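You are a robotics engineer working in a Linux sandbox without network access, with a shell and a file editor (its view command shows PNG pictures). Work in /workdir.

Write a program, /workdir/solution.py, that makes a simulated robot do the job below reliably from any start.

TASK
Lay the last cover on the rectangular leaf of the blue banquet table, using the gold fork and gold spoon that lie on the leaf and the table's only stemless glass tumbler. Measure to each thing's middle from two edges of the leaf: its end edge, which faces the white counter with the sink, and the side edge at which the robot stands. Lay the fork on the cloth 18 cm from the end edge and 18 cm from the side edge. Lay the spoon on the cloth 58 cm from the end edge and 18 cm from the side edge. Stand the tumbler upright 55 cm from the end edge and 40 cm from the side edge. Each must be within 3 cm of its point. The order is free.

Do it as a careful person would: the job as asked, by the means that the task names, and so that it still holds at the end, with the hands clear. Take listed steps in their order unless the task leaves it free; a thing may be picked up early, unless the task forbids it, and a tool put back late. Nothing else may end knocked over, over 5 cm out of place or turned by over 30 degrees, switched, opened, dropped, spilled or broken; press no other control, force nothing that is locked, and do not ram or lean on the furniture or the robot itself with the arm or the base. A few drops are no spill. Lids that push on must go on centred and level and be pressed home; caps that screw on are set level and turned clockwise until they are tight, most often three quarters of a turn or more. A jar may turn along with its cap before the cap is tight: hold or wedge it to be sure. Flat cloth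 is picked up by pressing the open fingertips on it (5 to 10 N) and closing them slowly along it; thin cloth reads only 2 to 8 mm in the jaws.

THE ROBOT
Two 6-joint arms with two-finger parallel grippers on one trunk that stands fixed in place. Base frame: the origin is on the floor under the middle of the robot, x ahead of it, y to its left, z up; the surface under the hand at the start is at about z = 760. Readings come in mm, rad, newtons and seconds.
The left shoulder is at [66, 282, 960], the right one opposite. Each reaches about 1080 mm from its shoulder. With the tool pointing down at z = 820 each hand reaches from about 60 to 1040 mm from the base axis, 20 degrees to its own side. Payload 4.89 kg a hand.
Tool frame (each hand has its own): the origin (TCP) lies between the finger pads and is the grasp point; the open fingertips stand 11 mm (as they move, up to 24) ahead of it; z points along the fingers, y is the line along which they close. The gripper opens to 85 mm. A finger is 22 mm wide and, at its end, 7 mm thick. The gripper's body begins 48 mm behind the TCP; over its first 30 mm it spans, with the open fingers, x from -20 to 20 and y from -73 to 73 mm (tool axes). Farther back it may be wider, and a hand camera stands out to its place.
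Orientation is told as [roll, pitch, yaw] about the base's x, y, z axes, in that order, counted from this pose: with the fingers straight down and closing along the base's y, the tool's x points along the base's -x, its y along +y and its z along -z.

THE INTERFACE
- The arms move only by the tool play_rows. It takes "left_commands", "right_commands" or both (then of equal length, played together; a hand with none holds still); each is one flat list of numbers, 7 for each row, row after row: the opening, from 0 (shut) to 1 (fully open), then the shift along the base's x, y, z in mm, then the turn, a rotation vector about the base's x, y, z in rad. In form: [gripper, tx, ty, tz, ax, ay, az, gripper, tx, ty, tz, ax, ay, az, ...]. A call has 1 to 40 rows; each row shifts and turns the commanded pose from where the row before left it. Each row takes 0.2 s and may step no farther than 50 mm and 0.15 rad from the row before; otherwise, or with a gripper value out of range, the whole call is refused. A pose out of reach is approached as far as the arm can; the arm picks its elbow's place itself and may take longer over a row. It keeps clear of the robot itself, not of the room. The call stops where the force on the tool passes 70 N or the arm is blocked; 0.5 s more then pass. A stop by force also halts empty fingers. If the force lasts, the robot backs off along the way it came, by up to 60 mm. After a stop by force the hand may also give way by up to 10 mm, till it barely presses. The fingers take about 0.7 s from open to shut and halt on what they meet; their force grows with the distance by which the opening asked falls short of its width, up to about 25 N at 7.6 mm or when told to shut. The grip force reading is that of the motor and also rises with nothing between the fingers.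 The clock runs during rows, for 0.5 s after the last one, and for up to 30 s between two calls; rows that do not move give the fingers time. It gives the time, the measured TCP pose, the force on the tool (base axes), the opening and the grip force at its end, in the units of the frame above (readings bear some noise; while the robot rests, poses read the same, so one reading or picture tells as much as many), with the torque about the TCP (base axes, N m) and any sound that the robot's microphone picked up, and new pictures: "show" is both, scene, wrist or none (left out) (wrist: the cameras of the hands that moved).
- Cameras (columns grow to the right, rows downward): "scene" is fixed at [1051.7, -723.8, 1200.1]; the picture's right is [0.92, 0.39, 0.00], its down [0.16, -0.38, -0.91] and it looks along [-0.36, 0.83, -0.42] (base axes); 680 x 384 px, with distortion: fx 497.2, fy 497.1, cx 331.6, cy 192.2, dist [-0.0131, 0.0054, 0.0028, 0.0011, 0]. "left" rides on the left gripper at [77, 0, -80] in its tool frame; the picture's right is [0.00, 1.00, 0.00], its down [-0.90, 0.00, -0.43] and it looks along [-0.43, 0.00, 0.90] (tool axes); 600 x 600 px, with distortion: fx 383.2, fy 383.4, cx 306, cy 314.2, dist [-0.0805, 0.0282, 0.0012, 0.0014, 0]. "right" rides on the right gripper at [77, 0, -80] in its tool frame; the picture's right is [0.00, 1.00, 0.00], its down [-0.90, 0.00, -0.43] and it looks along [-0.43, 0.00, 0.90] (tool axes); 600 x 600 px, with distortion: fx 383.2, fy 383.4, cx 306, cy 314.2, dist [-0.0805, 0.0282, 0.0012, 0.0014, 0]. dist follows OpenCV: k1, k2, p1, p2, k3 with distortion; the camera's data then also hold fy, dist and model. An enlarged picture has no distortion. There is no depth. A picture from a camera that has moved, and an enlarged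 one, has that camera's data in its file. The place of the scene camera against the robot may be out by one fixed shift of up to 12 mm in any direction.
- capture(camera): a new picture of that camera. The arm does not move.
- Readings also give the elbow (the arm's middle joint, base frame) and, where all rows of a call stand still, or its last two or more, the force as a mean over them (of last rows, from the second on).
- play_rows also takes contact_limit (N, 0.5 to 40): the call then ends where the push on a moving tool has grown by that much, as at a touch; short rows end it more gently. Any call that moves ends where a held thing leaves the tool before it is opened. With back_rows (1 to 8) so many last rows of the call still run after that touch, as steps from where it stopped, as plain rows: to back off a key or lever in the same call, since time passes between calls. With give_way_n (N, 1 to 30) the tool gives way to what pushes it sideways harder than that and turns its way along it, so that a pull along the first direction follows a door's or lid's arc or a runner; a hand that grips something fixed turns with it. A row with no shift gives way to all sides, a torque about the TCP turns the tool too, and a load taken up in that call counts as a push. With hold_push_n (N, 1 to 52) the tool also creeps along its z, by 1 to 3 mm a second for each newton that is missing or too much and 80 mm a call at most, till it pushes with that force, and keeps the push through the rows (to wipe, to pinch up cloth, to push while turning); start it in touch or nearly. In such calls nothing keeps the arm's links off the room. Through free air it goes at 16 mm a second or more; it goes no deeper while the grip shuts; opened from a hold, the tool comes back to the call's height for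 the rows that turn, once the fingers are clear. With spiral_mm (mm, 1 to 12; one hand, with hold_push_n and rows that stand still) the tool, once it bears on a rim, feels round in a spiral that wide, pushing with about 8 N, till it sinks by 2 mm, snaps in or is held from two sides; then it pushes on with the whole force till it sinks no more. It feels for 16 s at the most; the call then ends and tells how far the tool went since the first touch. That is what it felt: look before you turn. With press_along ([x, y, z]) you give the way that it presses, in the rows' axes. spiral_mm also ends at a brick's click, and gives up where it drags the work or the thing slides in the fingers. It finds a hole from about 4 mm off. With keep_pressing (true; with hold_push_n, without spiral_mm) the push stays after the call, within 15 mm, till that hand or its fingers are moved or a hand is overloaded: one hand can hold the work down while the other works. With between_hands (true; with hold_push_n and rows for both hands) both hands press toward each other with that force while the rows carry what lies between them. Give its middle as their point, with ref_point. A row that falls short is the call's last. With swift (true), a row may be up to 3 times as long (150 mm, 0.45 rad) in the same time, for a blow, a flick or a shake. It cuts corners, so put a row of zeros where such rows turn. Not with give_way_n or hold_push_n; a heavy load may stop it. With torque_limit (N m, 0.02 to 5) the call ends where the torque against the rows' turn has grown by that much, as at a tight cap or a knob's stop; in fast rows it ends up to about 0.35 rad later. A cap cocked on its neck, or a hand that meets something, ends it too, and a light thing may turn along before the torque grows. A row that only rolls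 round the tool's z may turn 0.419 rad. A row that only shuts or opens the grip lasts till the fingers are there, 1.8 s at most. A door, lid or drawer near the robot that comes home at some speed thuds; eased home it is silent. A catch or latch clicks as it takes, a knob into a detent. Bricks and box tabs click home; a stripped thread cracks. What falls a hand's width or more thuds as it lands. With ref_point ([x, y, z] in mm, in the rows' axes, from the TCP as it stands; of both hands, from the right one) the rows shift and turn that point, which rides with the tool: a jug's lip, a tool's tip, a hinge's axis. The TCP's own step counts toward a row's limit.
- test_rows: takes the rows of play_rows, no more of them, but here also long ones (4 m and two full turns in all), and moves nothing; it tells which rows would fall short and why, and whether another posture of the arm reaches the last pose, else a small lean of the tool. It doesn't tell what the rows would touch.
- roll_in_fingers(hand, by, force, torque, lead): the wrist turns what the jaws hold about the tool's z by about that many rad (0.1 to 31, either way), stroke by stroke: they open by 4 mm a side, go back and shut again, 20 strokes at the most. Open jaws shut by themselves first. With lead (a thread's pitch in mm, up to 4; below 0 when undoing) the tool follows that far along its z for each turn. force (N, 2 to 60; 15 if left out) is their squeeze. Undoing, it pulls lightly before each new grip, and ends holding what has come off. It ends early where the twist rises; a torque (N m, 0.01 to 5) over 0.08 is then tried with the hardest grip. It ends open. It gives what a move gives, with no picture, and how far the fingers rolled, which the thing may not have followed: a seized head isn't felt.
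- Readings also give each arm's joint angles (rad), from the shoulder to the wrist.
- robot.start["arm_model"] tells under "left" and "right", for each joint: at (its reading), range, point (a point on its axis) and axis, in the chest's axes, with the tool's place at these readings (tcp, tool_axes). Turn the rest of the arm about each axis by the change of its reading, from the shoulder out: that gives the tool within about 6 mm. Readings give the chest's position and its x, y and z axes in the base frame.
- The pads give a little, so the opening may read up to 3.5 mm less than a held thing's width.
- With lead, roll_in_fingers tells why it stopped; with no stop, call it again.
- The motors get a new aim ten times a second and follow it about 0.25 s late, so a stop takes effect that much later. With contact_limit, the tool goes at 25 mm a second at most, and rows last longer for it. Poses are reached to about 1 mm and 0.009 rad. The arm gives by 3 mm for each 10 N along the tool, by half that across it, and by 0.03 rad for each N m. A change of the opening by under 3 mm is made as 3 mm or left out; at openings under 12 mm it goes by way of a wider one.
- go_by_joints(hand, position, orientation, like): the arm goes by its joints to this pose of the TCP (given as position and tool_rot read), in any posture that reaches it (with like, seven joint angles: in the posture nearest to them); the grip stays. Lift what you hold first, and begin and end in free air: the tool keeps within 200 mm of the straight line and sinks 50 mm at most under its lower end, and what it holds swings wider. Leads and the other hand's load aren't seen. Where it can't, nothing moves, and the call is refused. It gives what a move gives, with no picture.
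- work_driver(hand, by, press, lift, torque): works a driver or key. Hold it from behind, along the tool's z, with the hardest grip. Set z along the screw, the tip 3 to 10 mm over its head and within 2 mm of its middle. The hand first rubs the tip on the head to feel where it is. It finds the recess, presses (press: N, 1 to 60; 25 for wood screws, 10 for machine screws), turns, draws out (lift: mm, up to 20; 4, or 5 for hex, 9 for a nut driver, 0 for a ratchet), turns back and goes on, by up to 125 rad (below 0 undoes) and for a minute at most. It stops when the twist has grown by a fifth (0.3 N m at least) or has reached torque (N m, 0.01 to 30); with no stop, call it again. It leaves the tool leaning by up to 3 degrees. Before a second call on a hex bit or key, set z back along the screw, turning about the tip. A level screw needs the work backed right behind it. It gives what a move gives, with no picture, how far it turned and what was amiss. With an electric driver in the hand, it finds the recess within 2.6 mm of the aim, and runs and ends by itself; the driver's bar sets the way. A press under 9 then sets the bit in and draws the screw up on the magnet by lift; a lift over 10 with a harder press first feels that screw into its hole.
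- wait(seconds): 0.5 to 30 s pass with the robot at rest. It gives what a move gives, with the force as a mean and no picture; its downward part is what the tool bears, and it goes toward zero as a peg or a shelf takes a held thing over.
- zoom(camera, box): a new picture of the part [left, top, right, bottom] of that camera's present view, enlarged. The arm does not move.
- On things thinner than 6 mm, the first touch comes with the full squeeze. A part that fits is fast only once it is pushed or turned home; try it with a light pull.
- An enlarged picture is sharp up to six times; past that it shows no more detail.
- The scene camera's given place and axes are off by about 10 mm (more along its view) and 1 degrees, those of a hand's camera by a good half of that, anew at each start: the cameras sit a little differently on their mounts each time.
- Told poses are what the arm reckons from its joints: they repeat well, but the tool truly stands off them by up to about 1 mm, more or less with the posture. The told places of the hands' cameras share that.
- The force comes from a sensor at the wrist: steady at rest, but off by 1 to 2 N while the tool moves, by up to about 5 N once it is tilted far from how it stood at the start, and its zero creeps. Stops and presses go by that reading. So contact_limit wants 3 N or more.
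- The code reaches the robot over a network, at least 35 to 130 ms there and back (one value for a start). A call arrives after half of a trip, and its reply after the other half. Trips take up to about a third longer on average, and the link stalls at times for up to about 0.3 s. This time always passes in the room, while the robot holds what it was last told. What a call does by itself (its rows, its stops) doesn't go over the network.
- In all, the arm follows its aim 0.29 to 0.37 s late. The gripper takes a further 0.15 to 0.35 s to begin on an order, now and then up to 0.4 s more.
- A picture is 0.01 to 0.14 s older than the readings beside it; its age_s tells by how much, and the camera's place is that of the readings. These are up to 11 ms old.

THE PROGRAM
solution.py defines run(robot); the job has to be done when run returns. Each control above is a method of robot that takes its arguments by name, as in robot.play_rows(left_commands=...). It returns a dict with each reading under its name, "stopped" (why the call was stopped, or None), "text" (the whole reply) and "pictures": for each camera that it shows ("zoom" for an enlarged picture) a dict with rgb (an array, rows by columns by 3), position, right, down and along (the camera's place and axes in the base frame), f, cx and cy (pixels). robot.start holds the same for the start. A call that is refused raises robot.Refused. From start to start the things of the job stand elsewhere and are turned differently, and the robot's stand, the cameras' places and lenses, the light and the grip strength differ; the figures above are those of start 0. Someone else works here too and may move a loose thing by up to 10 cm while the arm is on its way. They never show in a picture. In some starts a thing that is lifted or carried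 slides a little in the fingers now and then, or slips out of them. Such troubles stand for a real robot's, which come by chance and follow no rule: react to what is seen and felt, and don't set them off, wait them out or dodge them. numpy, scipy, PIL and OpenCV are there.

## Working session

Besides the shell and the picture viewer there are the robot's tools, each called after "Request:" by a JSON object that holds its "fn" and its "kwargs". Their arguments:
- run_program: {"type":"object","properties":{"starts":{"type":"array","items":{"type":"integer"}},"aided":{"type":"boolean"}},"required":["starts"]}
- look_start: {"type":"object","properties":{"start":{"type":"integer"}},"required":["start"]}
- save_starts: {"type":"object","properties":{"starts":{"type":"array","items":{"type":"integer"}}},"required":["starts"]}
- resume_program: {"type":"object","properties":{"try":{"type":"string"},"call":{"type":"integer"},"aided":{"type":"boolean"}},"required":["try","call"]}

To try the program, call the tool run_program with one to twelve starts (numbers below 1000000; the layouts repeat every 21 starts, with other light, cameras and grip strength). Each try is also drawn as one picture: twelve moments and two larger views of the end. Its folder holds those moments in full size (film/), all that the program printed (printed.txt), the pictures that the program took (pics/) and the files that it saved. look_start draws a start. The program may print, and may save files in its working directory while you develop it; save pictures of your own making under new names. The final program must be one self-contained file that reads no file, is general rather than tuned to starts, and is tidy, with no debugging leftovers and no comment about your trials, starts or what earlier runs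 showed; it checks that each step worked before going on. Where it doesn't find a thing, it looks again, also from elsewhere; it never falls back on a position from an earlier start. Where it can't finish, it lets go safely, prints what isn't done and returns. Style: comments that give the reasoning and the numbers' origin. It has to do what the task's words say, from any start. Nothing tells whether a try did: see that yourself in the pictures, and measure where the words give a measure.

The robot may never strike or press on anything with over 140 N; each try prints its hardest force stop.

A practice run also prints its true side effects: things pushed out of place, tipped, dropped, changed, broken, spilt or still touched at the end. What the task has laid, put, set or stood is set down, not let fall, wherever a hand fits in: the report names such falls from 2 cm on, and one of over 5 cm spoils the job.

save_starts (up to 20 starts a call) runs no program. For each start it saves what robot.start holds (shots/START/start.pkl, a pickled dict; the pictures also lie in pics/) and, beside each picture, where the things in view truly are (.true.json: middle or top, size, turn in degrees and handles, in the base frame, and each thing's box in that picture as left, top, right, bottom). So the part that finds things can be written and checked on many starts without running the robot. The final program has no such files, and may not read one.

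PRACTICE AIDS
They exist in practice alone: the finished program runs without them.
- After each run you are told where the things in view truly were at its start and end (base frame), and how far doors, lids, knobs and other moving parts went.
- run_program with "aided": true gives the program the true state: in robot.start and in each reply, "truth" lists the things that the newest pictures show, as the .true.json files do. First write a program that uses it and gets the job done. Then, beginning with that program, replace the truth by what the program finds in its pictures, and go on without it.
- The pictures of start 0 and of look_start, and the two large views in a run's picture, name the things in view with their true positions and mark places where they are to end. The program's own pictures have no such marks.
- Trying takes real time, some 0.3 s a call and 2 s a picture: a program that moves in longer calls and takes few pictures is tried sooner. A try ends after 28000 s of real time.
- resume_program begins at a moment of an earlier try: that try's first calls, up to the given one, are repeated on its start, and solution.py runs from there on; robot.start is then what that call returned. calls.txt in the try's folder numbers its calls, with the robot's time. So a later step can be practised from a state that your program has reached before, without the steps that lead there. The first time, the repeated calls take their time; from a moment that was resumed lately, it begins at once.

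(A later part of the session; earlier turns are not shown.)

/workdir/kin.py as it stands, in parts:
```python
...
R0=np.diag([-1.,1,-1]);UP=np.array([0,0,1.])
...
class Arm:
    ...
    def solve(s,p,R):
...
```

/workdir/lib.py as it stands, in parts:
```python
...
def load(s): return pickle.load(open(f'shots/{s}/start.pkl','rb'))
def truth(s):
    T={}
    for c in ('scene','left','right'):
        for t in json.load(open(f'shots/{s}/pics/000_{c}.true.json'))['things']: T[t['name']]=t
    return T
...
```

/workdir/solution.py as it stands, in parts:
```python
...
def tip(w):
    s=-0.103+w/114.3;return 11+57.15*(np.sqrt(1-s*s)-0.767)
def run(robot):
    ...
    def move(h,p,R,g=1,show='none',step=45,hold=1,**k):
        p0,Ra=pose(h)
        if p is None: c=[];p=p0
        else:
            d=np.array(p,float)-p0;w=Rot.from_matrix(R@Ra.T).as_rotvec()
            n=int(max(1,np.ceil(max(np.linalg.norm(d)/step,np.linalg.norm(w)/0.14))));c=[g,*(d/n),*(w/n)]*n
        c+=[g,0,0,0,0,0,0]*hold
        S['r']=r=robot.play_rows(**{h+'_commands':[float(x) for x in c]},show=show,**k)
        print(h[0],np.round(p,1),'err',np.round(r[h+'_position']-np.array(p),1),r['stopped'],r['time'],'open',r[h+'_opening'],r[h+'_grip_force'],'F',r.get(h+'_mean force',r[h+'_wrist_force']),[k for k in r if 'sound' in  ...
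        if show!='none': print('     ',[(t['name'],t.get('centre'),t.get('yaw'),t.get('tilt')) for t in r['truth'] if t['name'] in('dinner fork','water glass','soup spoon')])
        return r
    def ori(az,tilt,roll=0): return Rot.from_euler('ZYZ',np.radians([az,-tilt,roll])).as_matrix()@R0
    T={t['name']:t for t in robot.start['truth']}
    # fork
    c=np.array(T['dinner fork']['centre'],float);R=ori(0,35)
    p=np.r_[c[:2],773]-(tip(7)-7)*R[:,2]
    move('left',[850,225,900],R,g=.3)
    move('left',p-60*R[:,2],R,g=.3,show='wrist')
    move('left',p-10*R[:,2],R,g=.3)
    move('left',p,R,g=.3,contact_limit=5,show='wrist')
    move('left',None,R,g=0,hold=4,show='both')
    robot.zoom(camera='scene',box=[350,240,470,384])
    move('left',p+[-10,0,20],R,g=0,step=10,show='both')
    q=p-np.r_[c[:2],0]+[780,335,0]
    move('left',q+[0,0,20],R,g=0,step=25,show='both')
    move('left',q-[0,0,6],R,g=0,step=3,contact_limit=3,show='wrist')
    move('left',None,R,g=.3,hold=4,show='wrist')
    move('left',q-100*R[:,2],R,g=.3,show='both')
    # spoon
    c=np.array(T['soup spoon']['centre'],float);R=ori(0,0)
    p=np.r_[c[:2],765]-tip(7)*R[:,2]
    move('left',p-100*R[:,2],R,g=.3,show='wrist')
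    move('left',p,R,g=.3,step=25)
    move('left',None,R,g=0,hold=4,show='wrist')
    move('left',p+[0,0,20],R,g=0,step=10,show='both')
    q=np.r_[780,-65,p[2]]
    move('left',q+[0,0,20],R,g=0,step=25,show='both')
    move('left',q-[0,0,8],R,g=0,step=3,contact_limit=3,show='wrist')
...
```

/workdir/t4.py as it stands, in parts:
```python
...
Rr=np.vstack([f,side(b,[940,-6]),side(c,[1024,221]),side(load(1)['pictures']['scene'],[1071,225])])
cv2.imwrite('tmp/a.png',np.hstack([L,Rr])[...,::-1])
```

Request:
{"fn": "run_program", "kwargs": {"starts": [1], "aided": true}}

```text
start 1: the program ran to its end; ended at 63 s after 31 calls; force stops 0; side effects: none; picture: runs/006_start1/film.png
truly, at the start (base frame, mm): dinner fork middle [1071.0, 225.0, 767.0], turned -90.0 degrees; square table leaf top [1200.0, 160.0, 760.0], turned -90.0 degrees; soup spoon middle [735.0, 46.0, 768.0], turned -90.0 degrees; water glass middle [910.0, -264.0, 802.0], turned 53.0 degrees; napkin ring middle [630.0, -456.0, 801.0], turned 79.0 degrees; charger plate middle [582.0, -447.0, 769.0], turned -90.0 degrees; napkin middle [506.0, -422.0, 769.0], its own corners [[611.0, -553.0, 773.0], [646.0, -360.0, 772.0], [393.0, -322.0, 665.0], [373.0, -440.0, 686.0]], 39% lying open; wine glass middle [630.0, -672.0, 862.0], turned -90.0 degrees
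truly, at the end (base frame, mm): dinner fork middle [1073.0, 225.0, 767.0], turned -90.0 degrees; square table leaf top [1200.0, 160.0, 760.0], turned -90.0 degrees; soup spoon middle [736.0, 49.0, 768.0], turned -90.0 degrees; water glass middle [1000.0, -35.0, 802.0], turned 79.0 degrees
truly, parts that move: gas slider slides from 0 (shut) to 9 (open) mm: 0 at the start, 0 to 0 on the way, 0 at the end; igniter key slides from 0 (shut) to 5 (open) mm: -0 at the start, -0 to -0 on the way, -0 at the end
nner fork', [1073.0, 225.0, 767.0], -90.0, 0), ('soup spoon', [736.0, 49.0, 768.0], -90.0, 8), ('water glass', [910.0, -264.0, 802.0], 53.0, 0)]
r [ 910. -264.  880.] err [ 0.2 -0.1  0. ] None 44.4 open 85.1 0.1 F [-0.4, 0.4, 2.1] []
      [('dinner fork', [1073.0, 225.0, 767.0], -90.0, 0), ('soup spoon', [736.0, 49.0, 768.0], -90.0, 8), ('water glass', [910.0, -264.0, 802.0], 53.0, 0)]
r [ 910. -264.  845.] err [ 0.2 -0.2 -0.2] None 46.9 open 85.1 0.0 F [-0.3, 0.4, 1.6] []
      [('dinner fork', [1073.0, 225.0, 767.0], -90.0, 0), ('soup spoon', [736.0, 49.0, 768.0], -90.0, 8), ('water glass', [910.0, -264.0, 802.0], 53.0, 0)]
r [ 910.2 -264.2  844.8] err [-0.2 -0.1  0.2] None 49.2 open 78.4 36.9 F [-0.78, 0.02, 1.67] []
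      [('dinner fork', [1073.0, 225.0, 767.0], -90.0, 0), ('soup spoon', [736.0, 49.0, 768.0], -90.0, 8), ('water glass', [910.0, -264.0, 803.0], 54.0, 0)]
r [ 910. -264.  857.] err [0.2 0.  0.1] None 51.2 open 78.4 35.9 F [-0.17, 0.45, -0.88] []
      [('dinner fork', [1073.0, 225.0, 767.0], -90.0, 0), ('soup spoon', [736.0, 49.0, 768.0], -90.0, 8), ('water glass', [910.0, -264.0, 815.0], 54.0, 0)]
r [1000  -35  857] err [-0.4  0.7 -0.1] None 56.0 open 78.4 36.2 F [0.53, 0.51, -0.98] []
      [('dinner fork', [1073.0, 225.0, 767.0], -90.0, 0), ('soup spoon', [736.0, 49.0, 768.0], -90.0, 8), ('water glass', [999.0, -35.0, 815.0], 78.0, 1)]
r [1000  -35  837] err [0.4 0.  8.3] stopped in row 7 (right hand): the force on the tool changed by as much as was asked; the commanded pose now lies on the row's line, as far along as the tool got 57.8 open 78.4 36.4 F [-0.1, 0.1, -0.8] []
      [('dinner fork', [1073.0, 225.0, 767.0], -90.0, 0), ('soup spoon', [736.0, 49.0, 768.0], -90.0, 8), ('water glass', [1000.0, -36.0, 803.0], 78.0, 0)]
r [1000.4  -35.   845.3] err [0. 0. 0.] None 59.7 open 85.1 0.2 F [0.06, 0.24, 0.64] []
      [('dinner fork', [1073.0, 225.0, 767.0], -90.0, 0), ('soup spoon', [736.0, 49.0, 768.0], -90.0, 8), ('water glass', [1000.0, -35.0, 802.0], 79.0, 0)]
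r [1000  -35  885] err [ 0.4 -0.1  0.2] None 61.4 open 85.1 0.1 F [1.0, 0.7, 0.5] []
      [('dinner fork', [1073.0, 225.0, 767.0], -90.0, 0), ('soup spoon', [736.0, 49.0, 768.0], -90.0, 8), ('water glass', [1000.0, -35.0, 802.0], 79.0, 0)]
r [920 -65 965] err [-0.2  0.1 -0.8] None 62.9 open 85.1 0.1 F [0.3, 1.1, 0.4] []
      [('dinner fork', [1073.0, 225.0, 767.0], -90.0, 0), ('soup spoon', [736.0, 49.0, 768.0], -90.0, 8), ('water glass', [1000.0, -35.0, 802.0], 79.0, 0)]
```

```bash
cd /workdir; d=$(ls -d runs/*_start1 | tail -1); echo $d; sed "s/'dinner fork'/F/; s/'soup spoon'/S/; s/'water glass'/G/; s/\.0//g" $d/printed.txt; ls $d/pics/*.png | xargs -n1 basename | tr '\n' ' '
```

```text
runs/006_start1
l [850 225 900] err [0.1 0.1 0. ] None 2.5 open 25.5 0.1 F [-0.9, -1.7, -1] []
l [1026.7  225.   836.3] err [-0.4  0.2  0.7] None 4.3 open 25.5 0.1 F [-0.4, -1.6, -1] []
      [(F, [1071, 225, 767], -90, 0), (S, [735, 46, 768], -90, 0), (G, [910, -264, 802], 53, 0)]
l [1055.4  225.   795.3] err [-0.4  0.1 -0.4] None 5.6 open 25.5 0.2 F [0, -1.6, -0.9] []
l [1061.1  225.   787.1] err [-4.1 -0.1  7.1] stopped in row 2 (left hand): the force on the tool changed by as much as was asked; the commanded pose now lies on the row's line, as far along as the tool got 6.7 open 25.5 0 F [-0.3, -1.9, -0.6] []
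      [(F, [1073, 225, 767], -90, 0), (S, [735, 46, 768], -90, 0), (G, [910, -264, 802], 53, 0)]
l [1057.   224.9  794.2] err [0.  0.  0.1] None 8.7 open 0 31 F [-0.1, -1.53, -0.94] []
      [(F, [1073, 225, 767], -90, 0), (S, [735, 46, 768], -90, 0), (G, [910, -264, 802], 53, 0)]
l [1051.1  225.   807.1] err [-0.4 -0.2 -0.7] None 10.1 open 0 30.5 F [0.4, -1.4, -1.2] []
      [(F, [1073, 225, 767], -90, 0), (S, [735, 46, 768], -90, 0), (G, [910, -264, 802], 53, 0)]
l [770.1 335.  807.1] err [-0.3  0.5  1.4] None 13.5 open 0 30.3 F [0.1, -1.5, -0.9] []
      [(F, [1073, 225, 767], -90, 0), (S, [735, 46, 768], -90, 0), (G, [910, -264, 802], 53, 0)]
l [770.1 335.  781.1] err [ 0.2 -0.4  5.2] stopped in row 10 (left hand): the force on the tool changed by as much as was asked; the commanded pose now lies on the row's line, as far along as the tool got 16.2 open 0 30.5 F [0.5, -1.9, 0.2] []
      [(F, [1073, 225, 767], -90, 0), (S, [735, 46, 768], -90, 0), (G, [910, -264, 802], 53, 0)]
l [770.3 334.6 786.3] err [0. 0. 0.] None 18.2 open 26 0 F [0.13, -2, -0.28] []
      [(F, [1073, 225, 767], -90, 0), (S, [735, 46, 768], -90, 0), (G, [910, -264, 802], 53, 0)]
l [712.7 335.  869.1] err [-0.2 -0.5 -0.1] None 19.7 open 26 0 F [0.1, -1.7, -1.2] []
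      [(F, [1073, 225, 767], -90, 0), (S, [735, 46, 768], -90, 0), (G, [910, -264, 802], 53, 0)]
l [735.   46.  889.3] err [0.1 0.1 0.2] None 22 open 26 0 F [-0.7, 1, -0.5] []
      [(F, [1073, 225, 767], -90, 0), (S, [735, 46, 768], -90, 0), (G, [910, -264, 802], 53, 0)]
l [735.   46.  789.3] err [ 0.9 -0.6  9.2] None 24.5 open 26 1.3 F [-1.3, -0.8, 18.1] []
l [735.9  45.4 798.5] err [ 0.8 -1.7  1.2] None 26.7 open 0 27.7 F [-1.3, -45, 19.21] []
      [(F, [1073, 225, 767], -90, 0), (S, [736, 53, 768], -90, 5), (G, [910, -264, 802], 53, 0)]
l [735.   46.  809.3] err [-1.3  2.3 -9.5] None 27.8 open 0 28 F [-0.3, -0.7, 3.4] []
      [(F, [1073, 225, 767], -90, 0), (S, [734, 58, 768], -90, 2), (G, [910, -264, 802], 53, 0)]
l [780.  -65.  809.3] err [-25.4  61.9  -5.4] stopped in row 3 (left hand): the held thing left the tool; the commanded pose is now the measured one 28.9 open 0 26.9 F [-0.8, 0.9, 0.4] []
      [(F, [1073, 225, 767], -90, 0), (S, [736, 49, 768], -90, 8), (G, [910, -264, 802], 53, 0)]
l [780.  -65.  781.3] err [-0.5  3.   3.2] stopped in row 25 (left hand): the force on the tool changed by as much as was asked; the commanded pose now lies on the row's line, as far along as the tool got 34.5 open 0 26.8 F [0.5, 0.2, 0.6] []
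      [(F, [1073, 225, 767], -90, 0), (S, [736, 49, 768], -90, 8), (G, [910, -264, 802], 53, 0)]
l [779.5 -62.  784.5] err [0.1 0.2 0. ] None 36.5 open 26 0.1 F [-09, 0.8, 0.29] []
      [(F, [1073, 225, 767], -90, 0), (S, [736, 49, 768], -90, 8), (G, [910, -264, 802], 53, 0)]
l [780.  -65.  939.3] err [-0.4 -0.2  0.1] None 38.2 open 26 0.1 F [-0.2, 0.4, -0.1] []
      [(F, [1073, 225, 767], -90, 0), (S, [736, 49, 768], -90, 8), (G, [910, -264, 802], 53, 0)]
l [ 600  300 1000] err [ 0.3 -0.5 -0.2] None 41.1 open 85.1 0.1 F [-0.5, 0.1, -0.5] []
r [ 870. -264.  965.] err [-0.2 -0.4 -0.1] None 42.9 open 85.1 0.1 F [-1.2, 0.4, 1] []
      [(F, [1073, 225, 767], -90, 0), (S, [736, 49, 768], -90, 8), (G, [910, -264, 802], 53, 0)]
r [ 910. -264.  880.] err [ 0.2 -0.1  0. ] None 44.4 open 85.1 0.1 F [-0.4, 0.4, 2.1] []
      [(F, [1073, 225, 767], -90, 0), (S, [736, 49, 768], -90, 8), (G, [910, -264, 802], 53, 0)]
r [ 910. -264.  845.] err [ 0.2 -0.2 -0.2] None 46.9 open 85.1 0 F [-0.3, 0.4, 1.6] []
      [(F, [1073, 225, 767], -90, 0), (S, [736, 49, 768], -90, 8), (G, [910, -264, 802], 53, 0)]
r [ 910.2 -264.2  844.8] err [-0.2 -0.1  0.2] None 49.2 open 78.4 36.9 F [-0.78, 02, 1.67] []
      [(F, [1073, 225, 767], -90, 0), (S, [736, 49, 768], -90, 8), (G, [910, -264, 803], 54, 0)]
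r [ 910. -264.  857.] err [0.2 0.  0.1] None 51.2 open 78.4 35.9 F [-0.17, 0.45, -0.88] []
      [(F, [1073, 225, 767], -90, 0), (S, [736, 49, 768], -90, 8), (G, [910, -264, 815], 54, 0)]
r [1000  -35  857] err [-0.4  0.7 -0.1] None 56 open 78.4 36.2 F [0.53, 0.51, -0.98] []
      [(F, [1073, 225, 767], -90, 0), (S, [736, 49, 768], -90, 8), (G, [999, -35, 815], 78, 1)]
r [1000  -35  837] err [0.4 0.  8.3] stopped in row 7 (right hand): the force on the tool changed by as much as was asked; the commanded pose now lies on the row's line, as far along as the tool got 57.8 open 78.4 36.4 F [-0.1, 0.1, -0.8] []
      [(F, [1073, 225, 767], -90, 0), (S, [736, 49, 768], -90, 8), (G, [1000, -36, 803], 78, 0)]
r [1000.4  -35.   845.3] err [0. 0. 0.] None 59.7 open 85.1 0.2 F [06, 0.24, 0.64] []
      [(F, [1073, 225, 767], -90, 0), (S, [736, 49, 768], -90, 8), (G, [1000, -35, 802], 79, 0)]
r [1000  -35  885] err [ 0.4 -0.1  0.2] None 61.4 open 85.1 0.1 F [1, 0.7, 0.5] []
      [(F, [1073, 225, 767], -90, 0), (S, [736, 49, 768], -90, 8), (G, [1000, -35, 802], 79, 0)]
r [920 -65 965] err [-0.2  0.1 -0.8] None 62.9 open 85.1 0.1 F [0.3, 1.1, 0.4] []
      [(F, [1073, 225, 767], -90, 0), (S, [736, 49, 768], -90, 8), (G, [1000, -35, 802], 79, 0)]
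000_left.png 000_right.png 000_scene.png 002_left.png 005_left.png 006_left.png 006_scene.png 007_zoom.png 008_left.png 008_scene.png 009_left.png 009_scene.png 010_left.png 011_left.png 012_left.png 012_scene.png 013_left.png 015_left.png 017_left.png 017_scene.png 018_left.png 018_scene.png 019_left.png 021_left.png 022_left.png 022_scene.png 024_right.png 025_right.png 027_right.png 027_scene.png 028_right.png 028_scene.png 029_right.png 029_scene.png 030_zoom.png 031_right.png 031_scene.png 032_right.png 032_scene.png 033_right.png 034_right.png 035_right.png 035_scene.png 
```

```bash
cd /workdir; python3 - <<'E'
s=open('solution.py').read()
s=s.replace("R=ori(0,35)","R=ori(0,35,-90)").replace("R=ori(0,0)","R=ori(0,0,-90)")
s=s[:s.index("    # glass")]
s=s.replace("('dinner fork','water glass','soup spoon')])","(S['n'],)])").replace("    # fork","    S['n']='dinner fork'").replace("    # spoon","    S['n']='soup spoon'")
s=s.replace("r['stopped'],","(r['stopped'] or '')[:30],")
open('solution.py','w').write(s)
E
```

```text
(no output)
```

Request:
{"fn": "run_program", "kwargs": {"starts": [1], "aided": true}}

```text
start 1: the program ran to its end; ended at 39 s after 20 calls; force stops 0; side effects: none; picture: runs/007_start1/film.png
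truly, at the start (base frame, mm): dinner fork middle [1071.0, 225.0, 767.0], turned -90.0 degrees; square table leaf top [1200.0, 160.0, 760.0], turned -90.0 degrees; soup spoon middle [735.0, 46.0, 768.0], turned -90.0 degrees; water glass middle [910.0, -264.0, 802.0], turned 53.0 degrees; napkin ring middle [630.0, -456.0, 801.0], turned 79.0 degrees; charger plate middle [582.0, -447.0, 769.0], turned -90.0 degrees; napkin middle [506.0, -422.0, 769.0], its own corners [[611.0, -553.0, 773.0], [646.0, -360.0, 772.0], [393.0, -322.0, 665.0], [373.0, -440.0, 686.0]], 39% lying open; wine glass middle [630.0, -672.0, 862.0], turned -90.0 degrees
truly, at the end (base frame, mm): dinner fork middle [1037.0, 224.0, 767.0], turned -91.0 degrees; soup spoon middle [781.0, -65.0, 768.0], turned -90.0 degrees; water glass middle [910.0, -264.0, 802.0], turned 53.0 degrees; napkin ring middle [630.0, -456.0, 801.0], turned 79.0 degrees; charger plate middle [582.0, -447.0, 769.0], turned -90.0 degrees; napkin middle [506.0, -422.0, 769.0], its own corners [[611.0, -553.0, 773.0], [646.0, -360.0, 772.0], [393.0, -322.0, 665.0], [373.0, -440.0, 686.0]], 39% lying open; wine glass middle [630.0, -672.0, 862.0], turned -90.0 degrees
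truly, parts that move: gas slider slides from 0 (shut) to 9 (open) mm: 0 at the start, 0 to 0 on the way, 0 at the end; igniter key slides from 0 (shut) to 5 (open) mm: -0 at the start, -0 to -0 on the way, -0 at the end
25.5 0.1 F [-0.1, -1.3, -0.6] []
l [1026.7  225.   836.3] err [-0.1  0.  -0.2]  5.1 open 25.5 0.0 F [-0.6, -1.3, -0.7] []
      [('dinner fork', [1071.0, 225.0, 767.0], -90.0, 0)]
l [1055.4  225.   795.3] err [0.2 0.1 3. ]  6.4 open 26.9 0.9 F [-2.9, -0.9, 3.3] []
l [1061.1  225.   787.1] err [ 0.2 -0.2 -0.9]  7.8 open 28.1 0.0 F [-1.9, -2.0, 2.6] []
      [('dinner fork', [1070.0, 218.0, 767.0], -105.0, 0)]
l [1061.3  224.8  786.2] err [2.  0.3 9.5]  10.2 open 0.0 29.2 F [1.41, -1.75, 10.06] []
      [('dinner fork', [1069.0, 218.0, 767.0], -101.0, 0)]
l [1051.1  225.   807.1] err [ -2.1   0.2 -11.5]  11.6 open 0.0 28.9 F [0.1, -2.2, -0.7] []
      [('dinner fork', [1053.0, 218.0, 767.0], -91.0, 0)]
l [770.1 335.  807.1] err [0.4 0.5 0.7]  14.8 open 0.0 28.6 F [0.4, -0.9, -1.1] []
      [('dinner fork', [1037.0, 224.0, 767.0], -91.0, 0)]
l [770.1 335.  781.1] err [ 0.5 -0.4  1.7] stopped in row 10 (left hand): 17.5 open 0.0 28.3 F [0.4, -1.7, 0.4] []
      [('dinner fork', [1037.0, 224.0, 767.0], -91.0, 0)]
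l [770.6 334.6 782.8] err [0.3 0.1 1.3]  19.6 open 26.9 0.0 F [1.21, -1.66, 2.05] []
      [('dinner fork', [1037.0, 224.0, 767.0], -91.0, 0)]
l [712.7 335.  869.1] err [-0.8 -0.1 -1.6]  21.1 open 26.0 0.1 F [0.5, -2.5, -1.2] []
      [('dinner fork', [1037.0, 224.0, 767.0], -91.0, 0)]
l [735.   46.  889.3] err [-0.1 -0.7  0.1]  23.4 open 26.0 0.0 F [0.0, -0.2, -0.3] []
      [('soup spoon', [735.0, 46.0, 768.0], -90.0, 0)]
l [735.   46.  789.3] err [0.5 0.4 0. ]  25.2 open 26.0 0.0 F [-0.6, 0.3, 0.5] []
l [735.5  46.4 789.3] err [ 0.   0.  -0.1]  27.1 open 11.5 37.5 F [-0.5, 0.21, 0.33] []
      [('soup spoon', [735.0, 46.0, 768.0], -90.0, 2)]
l [735.   46.  809.3] err [-0.5  0.2 -0.2]  28.6 open 11.5 38.3 F [-0.4, 0.1, -1.2] []
      [('soup spoon', [734.0, 46.0, 788.0], -90.0, 2)]
l [780.  -65.  809.3] err [ 0.  -0.1  0.6]  30.6 open 11.5 38.0 F [-0.9, 0.8, -0.8] []
      [('soup spoon', [780.0, -65.0, 788.0], -90.0, 3)]
l [780.  -65.  781.3] err [0.1 0.3 8.1] stopped in row 9 (left hand):  32.9 open 11.5 38.7 F [-0.7, 0.6, 1.2] []
      [('soup spoon', [780.0, -65.0, 768.0], -90.0, 3)]
l [780.1 -64.7 789.4] err [ 0.1 -0.1  0. ]  34.8 open 25.3 0.0 F [-0.39, 0.46, 0.56] []
      [('soup spoon', [781.0, -65.0, 768.0], -90.0, 8)]
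l [780.  -65.  939.3] err [-0.1 -0.3  0.5]  36.5 open 25.3 0.1 F [-0.4, 0.3, -0.4] []
      [('soup spoon', [781.0, -65.0, 768.0], -90.0, 8)]
l [ 600  300 1000] err [-0.1  0.  -0.4]  39.4 open 85.1 0.1 F [-0.2, 0.0, -0.4] []
```

```bash
cd /workdir; d=$(ls -d runs/*_start1 | tail -1); echo $d; head -12 $d/printed.txt;  grep -A1 -m9 '^l' $d/printed.txt | tail -7; cat > sheet.py <<'E'
import cv2,glob,numpy as np,sys
d=sys.argv[1];names=sys.argv[2].split(',');n=int(sys.argv[3]) if len(sys.argv)>3 else 4;sz=int(sys.argv[4]) if len(sys.argv)>4 else 400
fs=sorted(glob.glob(f'{d}/pics/*.png'))
fs=[f for f in fs if any(k in f.split('/')[-1] for k in names)]
ims=[]
for f in fs:
    a=cv2.imread(f);k=sz/max(a.shape[:2]);a=cv2.resize(a,None,fx=k,fy=k,interpolation=cv2.INTER_AREA);b=np.zeros((sz,sz,3),np.uint8);b[:a.shape[0],:a.shape[1]]=a
    cv2.putText(b,f.split('/')[-1][:-4],(4,16),0,.5,(0,0,255),1);ims.append(b)
ims+=[ims[0]*0]*(-len(ims)%n)
cv2.imwrite('tmp/a.png',np.vstack([np.hstack(ims[i:i+n]) for i in range(0,len(ims),n)]))
E
python3 sheet.py $d 002_l,005_l,006_l,zoom,008_l,010_l,013_l,018_l
```

```text
runs/007_start1
l [850 225 900] err [-0.8  0.7 -0.5]  3.3 open 25.5 0.1 F [-0.1, -1.3, -0.6] []
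l [1026.7  225.   836.3] err [-0.1  0.  -0.2]  5.1 open 25.5 0.0 F [-0.6, -1.3, -0.7] []
      [('dinner fork', [1071.0, 225.0, 767.0], -90.0, 0)]
l [1055.4  225.   795.3] err [0.2 0.1 3. ]  6.4 open 26.9 0.9 F [-2.9, -0.9, 3.3] []
l [1061.1  225.   787.1] err [ 0.2 -0.2 -0.9]  7.8 open 28.1 0.0 F [-1.9, -2.0, 2.6] []
      [('dinner fork', [1070.0, 218.0, 767.0], -105.0, 0)]
l [1061.3  224.8  786.2] err [2.  0.3 9.5]  10.2 open 0.0 29.2 F [1.41, -1.75, 10.06] []
      [('dinner fork', [1069.0, 218.0, 767.0], -101.0, 0)]
l [1051.1  225.   807.1] err [ -2.1   0.2 -11.5]  11.6 open 0.0 28.9 F [0.1, -2.2, -0.7] []
      [('dinner fork', [1053.0, 218.0, 767.0], -91.0, 0)]
l [770.1 335.  807.1] err [0.4 0.5 0.7]  14.8 open 0.0 28.6 F [0.4, -0.9, -1.1] []
      [('dinner fork', [1037.0, 224.0, 767.0], -91.0, 0)]
      [('dinner fork', [1053.0, 218.0, 767.0], -91.0, 0)]
l [770.1 335.  807.1] err [0.4 0.5 0.7]  14.8 open 0.0 28.6 F [0.4, -0.9, -1.1] []
      [('dinner fork', [1037.0, 224.0, 767.0], -91.0, 0)]
l [770.1 335.  781.1] err [ 0.5 -0.4  1.7] stopped in row 10 (left hand): 17.5 open 0.0 28.3 F [0.4, -1.7, 0.4] []
      [('dinner fork', [1037.0, 224.0, 767.0], -91.0, 0)]
l [770.6 334.6 782.8] err [0.3 0.1 1.3]  19.6 open 26.9 0.0 F [1.21, -1.66, 2.05] []
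      [('dinner fork', [1037.0, 224.0, 767.0], -91.0, 0)]
```

View /workdir/tmp/a.png

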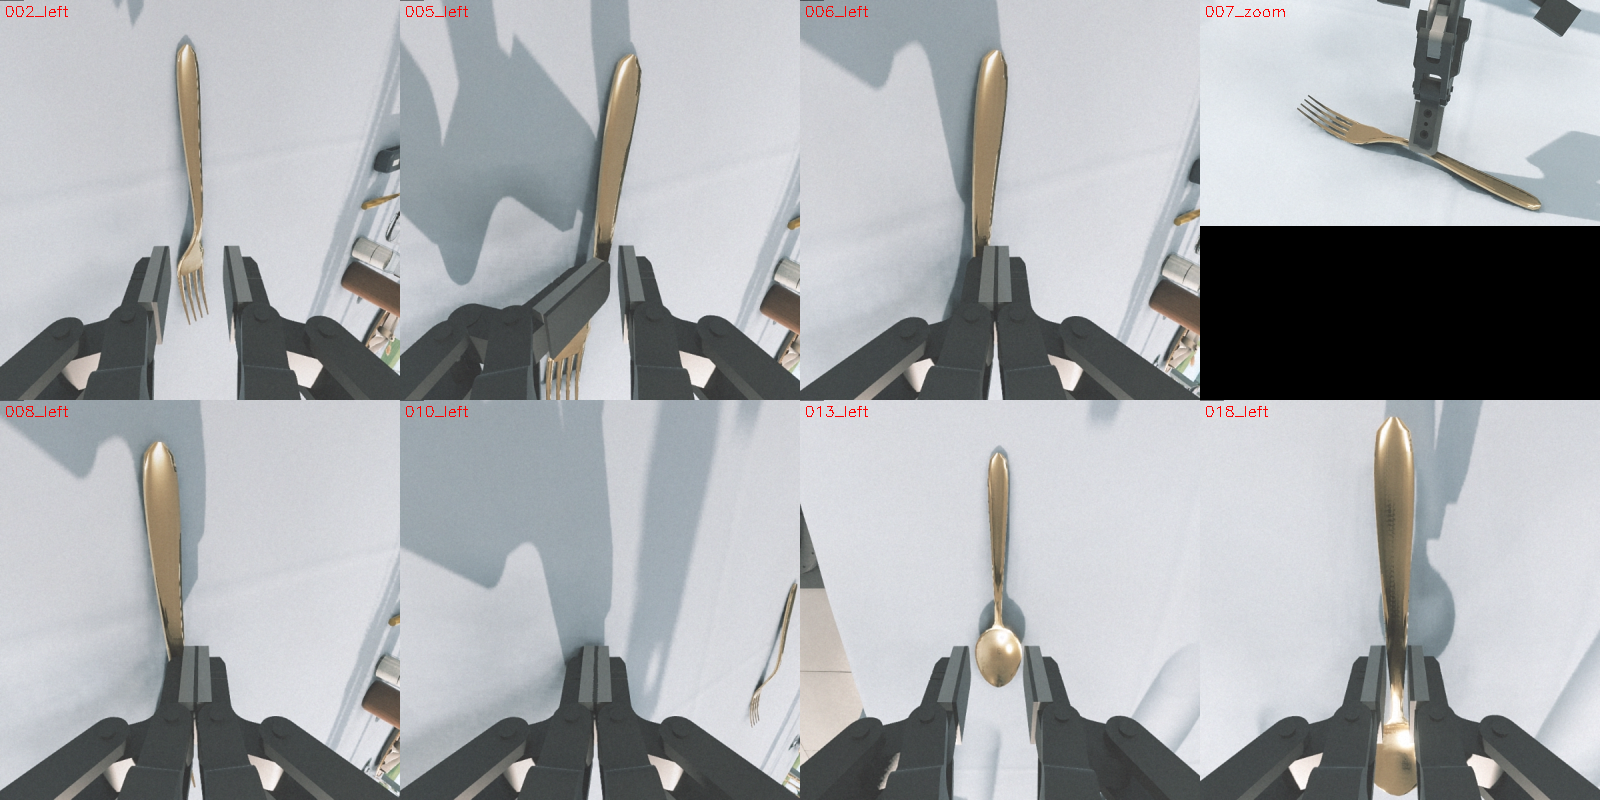

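```bash
cd /workdir; cat > t5.py <<'E'
from kin import *
d=load(0);A={h:Arm(d,h) for h in('left','right')}
for s in (0,1,2,3,8,12,16,17,18):
    T=truth(s)
    for nm in('dinner fork','soup spoon'):
        c=np.array(T[nm]['centre'][:2]);o=[]
        for h,ar in A.items():
            row=[]
            for pitch in(0,15,30):
                best=None
                for sg in(1,-1):
                    for lean in range(0,45):
                        R=Rot.from_rotvec([np.radians(pitch*sg),0,0]).as_matrix();R=Rot.from_rotvec([0,-np.radians(lean),0]).as_matrix()@R@R0
                        p=np.r_[c,773]-14*R[:,2]
                        if ar.solve(p,R)[0]>3: best=lean if best is None else min(best,lean);break
                row.append(best)
            o.append(row)
        if o[0][0]!=0: print(s,nm,c,o)
E
python3 t5.py
python3 - <<'E'
s=open('/workdir/solution.py').read()
s=s[:s.index("    S['n']='dinner fork'")]
s+='''    S['n']='dinner fork'
    def find(): return [np.array(t['centre'],float) for t in S['r']['truth'] if t['name']==S['n']][0]
    c=find();R=ori(0,40,0)
    def low(R,w):
        P=np.array([[x,y,tip(w)] for x in(-11,11) for y in(-w/2-7,w/2+7)])@R.T
        return P[:,2].min(),P[np.argsort(P[:,2])[:2]].mean(0)
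    lz,lp=low(R,34)
    p=np.r_[c[0]+21,c[1],763]-lp
    move('left',[850,225,900],R,g=.4)
    move('left',p+[-10,0,40],R,g=.4,show='wrist',hold=2)
    move('left',p,R,g=.4,contact_limit=4,step=10,show='both')
    robot.zoom(camera='scene',box=[300,200,520,384])
    move('left',p-[60,0,0],R,g=.4,step=10,show='wrist')
    move('left',p-[65,0,-60],R,g=.4,show='wrist')
    for lean in (20,15,12):
        c=find();R=ori(0,lean,-90)
        if lean==20: R=Rot.from_rotvec([np.radians(-10),0,0]).as_matrix()@R
        p=np.r_[c[:2],772]-14*R[:,2]
        p=p-R[:,2]*(762-(p[2]+low(R,24)[0]))/abs(R[2,2])
        move('left',p-70*R[:,2],R,g=.28,show='wrist',hold=2)
        move('left',p,R,g=.28,contact_limit=4,step=10,show='wrist')
        move('left',None,R,g=0,hold=4,show='wrist')
        move('left',p+[0,0,15],R,g=0,step=10,show='wrist')
        move('left',p+[-40,0,15],R,g=0,step=25,show='wrist')
        move('left',p+[-40,0,0],R,g=0,step=5,contact_limit=3,show='wrist')
        move('left',None,R,g=.28,hold=4,show='wrist')
        move('left',p+[-40,0,0]-70*R[:,2],R,g=.28,show='wrist')
'''
open('/workdir/solution.py','w').write(s)
E
```

```text
0 dinner fork [940.  -6.] [[15, 8, 2], [14, 7, 1]]
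1 dinner fork [1071.  225.] [[28, 26, 27], [None, None, None]]
2 dinner fork [992.  14.] [[27, 20, 15], [31, 23, 19]]
3 dinner fork [1024.  221.] [[15, 13, 12], [None, None, None]]
8 dinner fork [974. 111.] [[11, 6, 3], [None, 35, 29]]
12 dinner fork [971.   3.] [[22, 15, 10], [23, 16, 11]]
16 dinner fork [970. -89.] [[41, 28, 23], [12, 7, 3]]
17 soup spoon [939.  75.] [[6, 1, 0], [26, 16, 10]]
18 dinner fork [973. 260.] [[2, 0, 0], [None, None, None]]
```

Request:
{"fn": "run_program", "kwargs": {"starts": [1], "aided": true}}

```text
start 1: the program ran to its end; ended at 56 s after 30 calls; force stops 0; side effects: none; picture: runs/008_start1/film.png
truly, at the start (base frame, mm): dinner fork middle [1071.0, 225.0, 767.0], turned -90.0 degrees; square table leaf top [1200.0, 160.0, 760.0], turned -90.0 degrees; soup spoon middle [735.0, 46.0, 768.0], turned -90.0 degrees; water glass middle [910.0, -264.0, 802.0], turned 53.0 degrees; napkin ring middle [630.0, -456.0, 801.0], turned 79.0 degrees; charger plate middle [582.0, -447.0, 769.0], turned -90.0 degrees; napkin middle [506.0, -422.0, 769.0], its own corners [[611.0, -553.0, 773.0], [646.0, -360.0, 772.0], [393.0, -322.0, 665.0], [373.0, -440.0, 686.0]], 39% lying open; wine glass middle [630.0, -672.0, 862.0], turned -90.0 degrees
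truly, at the end (base frame, mm): dinner fork middle [901.0, 225.0, 767.0], turned -90.0 degrees; soup spoon middle [735.0, 46.0, 768.0], turned -90.0 degrees; water glass middle [910.0, -264.0, 802.0], turned 53.0 degrees; napkin ring middle [630.0, -456.0, 801.0], turned 79.0 degrees; charger plate middle [582.0, -447.0, 769.0], turned -90.0 degrees; napkin middle [506.0, -422.0, 769.0], its own corners [[611.0, -553.0, 773.0], [646.0, -360.0, 772.0], [393.0, -322.0, 665.0], [373.0, -440.0, 686.0]], 39% lying open; wine glass middle [630.0, -672.0, 862.0], turned -90.0 degrees
truly, parts that move: gas slider slides from 0 (shut) to 9 (open) mm: 0 at the start, 0 to 0 on the way, 0 at the end; igniter key slides from 0 (shut) to 5 (open) mm: -0 at the start, -0 to -0 on the way, -0 at the end
2.22, 0.28] []
      [('dinner fork', [981.0, 225.0, 767.0], -86.0, 0)]
l [948.5 240.  857.3] err [-0.7 -0.1  0.4]  27.0 open 23.7 0.2 F [0.1, -1.0, -0.5] []
      [('dinner fork', [981.0, 225.0, 767.0], -86.0, 0)]
l [958.  225.  857.7] err [ 0.5 -0.1 -0.2]  28.4 open 23.7 0.0 F [-0.18, -0.07, -0.57] []
      [('dinner fork', [981.0, 225.0, 767.0], -86.0, 0)]
l [976.2 225.  790.1] err [0.2 0.1 0. ]  32.1 open 23.7 0.0 F [-0.2, -0.2, 0.1] []
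      [('dinner fork', [981.0, 225.0, 767.0], -86.0, 0)]
l [976.4 225.1 790.1] err [0.  0.  0.3]  34.2 open 8.1 37.8 F [-0.23, -0.06, 0.23] []
      [('dinner fork', [981.0, 225.0, 767.0], -90.0, 3)]
l [976.2 225.  805.1] err [ 0.3  0.  -0.7]  35.4 open 8.1 37.8 F [-0.2, -0.4, -1.0] []
      [('dinner fork', [981.0, 225.0, 781.0], -90.0, 3)]
l [936.2 225.  805.1] err [-0.5 -0.2  0.1]  36.7 open 8.1 37.3 F [0.4, -0.7, -0.6] []
      [('dinner fork', [941.0, 225.0, 782.0], -90.0, 2)]
l [936.2 225.  790.1] err [ 0.  -0.2  0.6]  38.4 open 8.1 37.4 F [-0.7, -0.3, -1.1] []
      [('dinner fork', [941.0, 225.0, 768.0], -90.0, 3)]
l [936.2 224.8 790.7] err [ 0.   0.  -0.1]  40.4 open 23.7 0.0 F [-0.49, -0.19, -0.62] []
      [('dinner fork', [941.0, 225.0, 767.0], -90.0, 0)]
l [918.  225.  857.7] err [-0.4  0.  -0.2]  41.7 open 23.7 0.2 F [0.3, -1.2, -0.8] []
      [('dinner fork', [941.0, 225.0, 767.0], -90.0, 0)]
l [922.7 225.  857.9] err [-0.1  0.1 -0.4]  43.0 open 23.7 0.1 F [-0.54, -0.87, -0.58] []
      [('dinner fork', [941.0, 225.0, 767.0], -90.0, 0)]
l [937.3 225.  789.4] err [ 0.3 -0.3  0.4]  46.7 open 23.7 0.1 F [0.0, 0.1, 0.0] []
      [('dinner fork', [941.0, 225.0, 767.0], -90.0, 0)]
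l [937.6 224.7 789.8] err [0.  0.  0.1]  48.7 open 8.1 37.8 F [0.16, 0.05, 0.1] []
      [('dinner fork', [941.0, 225.0, 767.0], -90.0, 2)]
l [937.3 225.  804.4] err [0.  0.5 0.2]  50.0 open 8.1 37.6 F [0.1, -0.2, -0.9] []
      [('dinner fork', [941.0, 226.0, 782.0], -90.0, 2)]
l [897.3 225.  804.4] err [-0.6 -0.1 -0.3]  51.3 open 8.1 37.4 F [0.4, -0.1, -0.9] []
      [('dinner fork', [900.0, 225.0, 781.0], -90.0, 2)]
l [897.3 225.  789.4] err [0.3 0.1 0.5]  52.7 open 8.1 38.5 F [-1.0, -0.7, 1.7] []
      [('dinner fork', [901.0, 225.0, 767.0], -90.0, 2)]
l [897.6 225.1 789.9] err [0. 0. 0.]  54.6 open 23.7 0.1 F [-0.48, -0.38, 0.29] []
      [('dinner fork', [901.0, 225.0, 767.0], -90.0, 0)]
l [882.7 225.  857.9] err [-0.   0.3 -0.3]  55.9 open 23.7 0.0 F [-0.3, -0.6, 0.0] []
      [('dinner fork', [901.0, 225.0, 767.0], -90.0, 0)]
```

```bash
cd /workdir; d=$(ls -d runs/*_start1 | tail -1); head -26 $d/printed.txt | sed "s/'dinner fork'//; s/\.0\b//g"; python3 sheet.py $d zoom,003_l,004_l,005_l,009_l,010_l,011_l 4 350
```

```text
l [850 225 900] err [-0.5  0.4  0.4]  2.5 open 33.6 0.1 F [-0.7, -1.9, -1.3] []
l [1075.5  225.   827.9] err [ 0.3 -0.5 -0.2]  4.7 open 33.6 0.1 F [0.65, -1.8, -1.06] []
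      [(, [1071, 225, 767], -90, 0)]
l [1085.5  225.   787.9] err [-0.3 -0.6  0. ]  7.2 open 33.6 0.1 F [-0.2, -1.5, -0.3] []
      [(, [1071, 225, 767], -90, 0)]
l [1025.5  225.   787.9] err [-0.2  0.9  0.1]  9.4 open 33.6 0.2 F [0.7, -2.6, -0.4] []
      [(, [1020, 225, 767], -90, 0)]
l [1020.5  225.   847.9] err [ 0.1 -0.4  0.1]  10.6 open 33.6 0.2 F [0.3, -1.7, -1.6] []
      [(, [1020, 225, 767], -90, 0)]
l [988.5 240.  857.3] err [ 0.5  0.3 -1.2]  13.9 open 23.7 0.2 F [0.25, -1.52, -0.28] []
      [(, [1020, 225, 767], -90, 0)]
l [1012.4  228.6  792.5] err [-0.5 -0.5 -0. ]  17.5 open 23.7 0.1 F [0.6, -1, 0] []
      [(, [1020, 225, 767], -90, 0)]
l [1011.9  228.1  792.5] err [0.  0.  0.5]  19.6 open 7.6 38.1 F [0.32, -1.49, 0.45] []
      [(, [1020, 225, 767], -86, 1)]
l [1012.4  228.6  807.5] err [ 0.3  0.3 -0.3]  20.9 open 7.6 38 F [-0.2, -1.6, -1.6] []
      [(, [1020, 226, 781], -87, 1)]
l [972.4 228.6 807.5] err [-0.6  0.4  0.1]  22.1 open 7.6 37.7 F [0.3, -1.4, -1.3] []
      [(, [980, 226, 782], -86, 1)]
l [972.4 228.6 792.5] err [ 0.4 -0.2  0.9] stopped in row 5 (left hand):  23.8 open 7.6 37.4 F [0.2, -2, 0.6] []
      [(, [981, 225, 768], -86, 1)]
l [972.8 228.4 793.4] err [0. 0. 0.]  25.7 open 23.7 0 F [-0.11, -2.22, 0.28] []
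      [(, [981, 225, 767], -86, 0)]
l [948.5 240.  857.3] err [-0.7 -0.1  0.4]  27 open 23.7 0.2 F [0.1, -1, -0.5] []
      [(, [981, 225, 767], -86, 0)]
l [958.  225.  857.7] err [ 0.5 -0.1 -0.2]  28.4 open 23.7 0 F [-0.18, -0.07, -0.57] []
```

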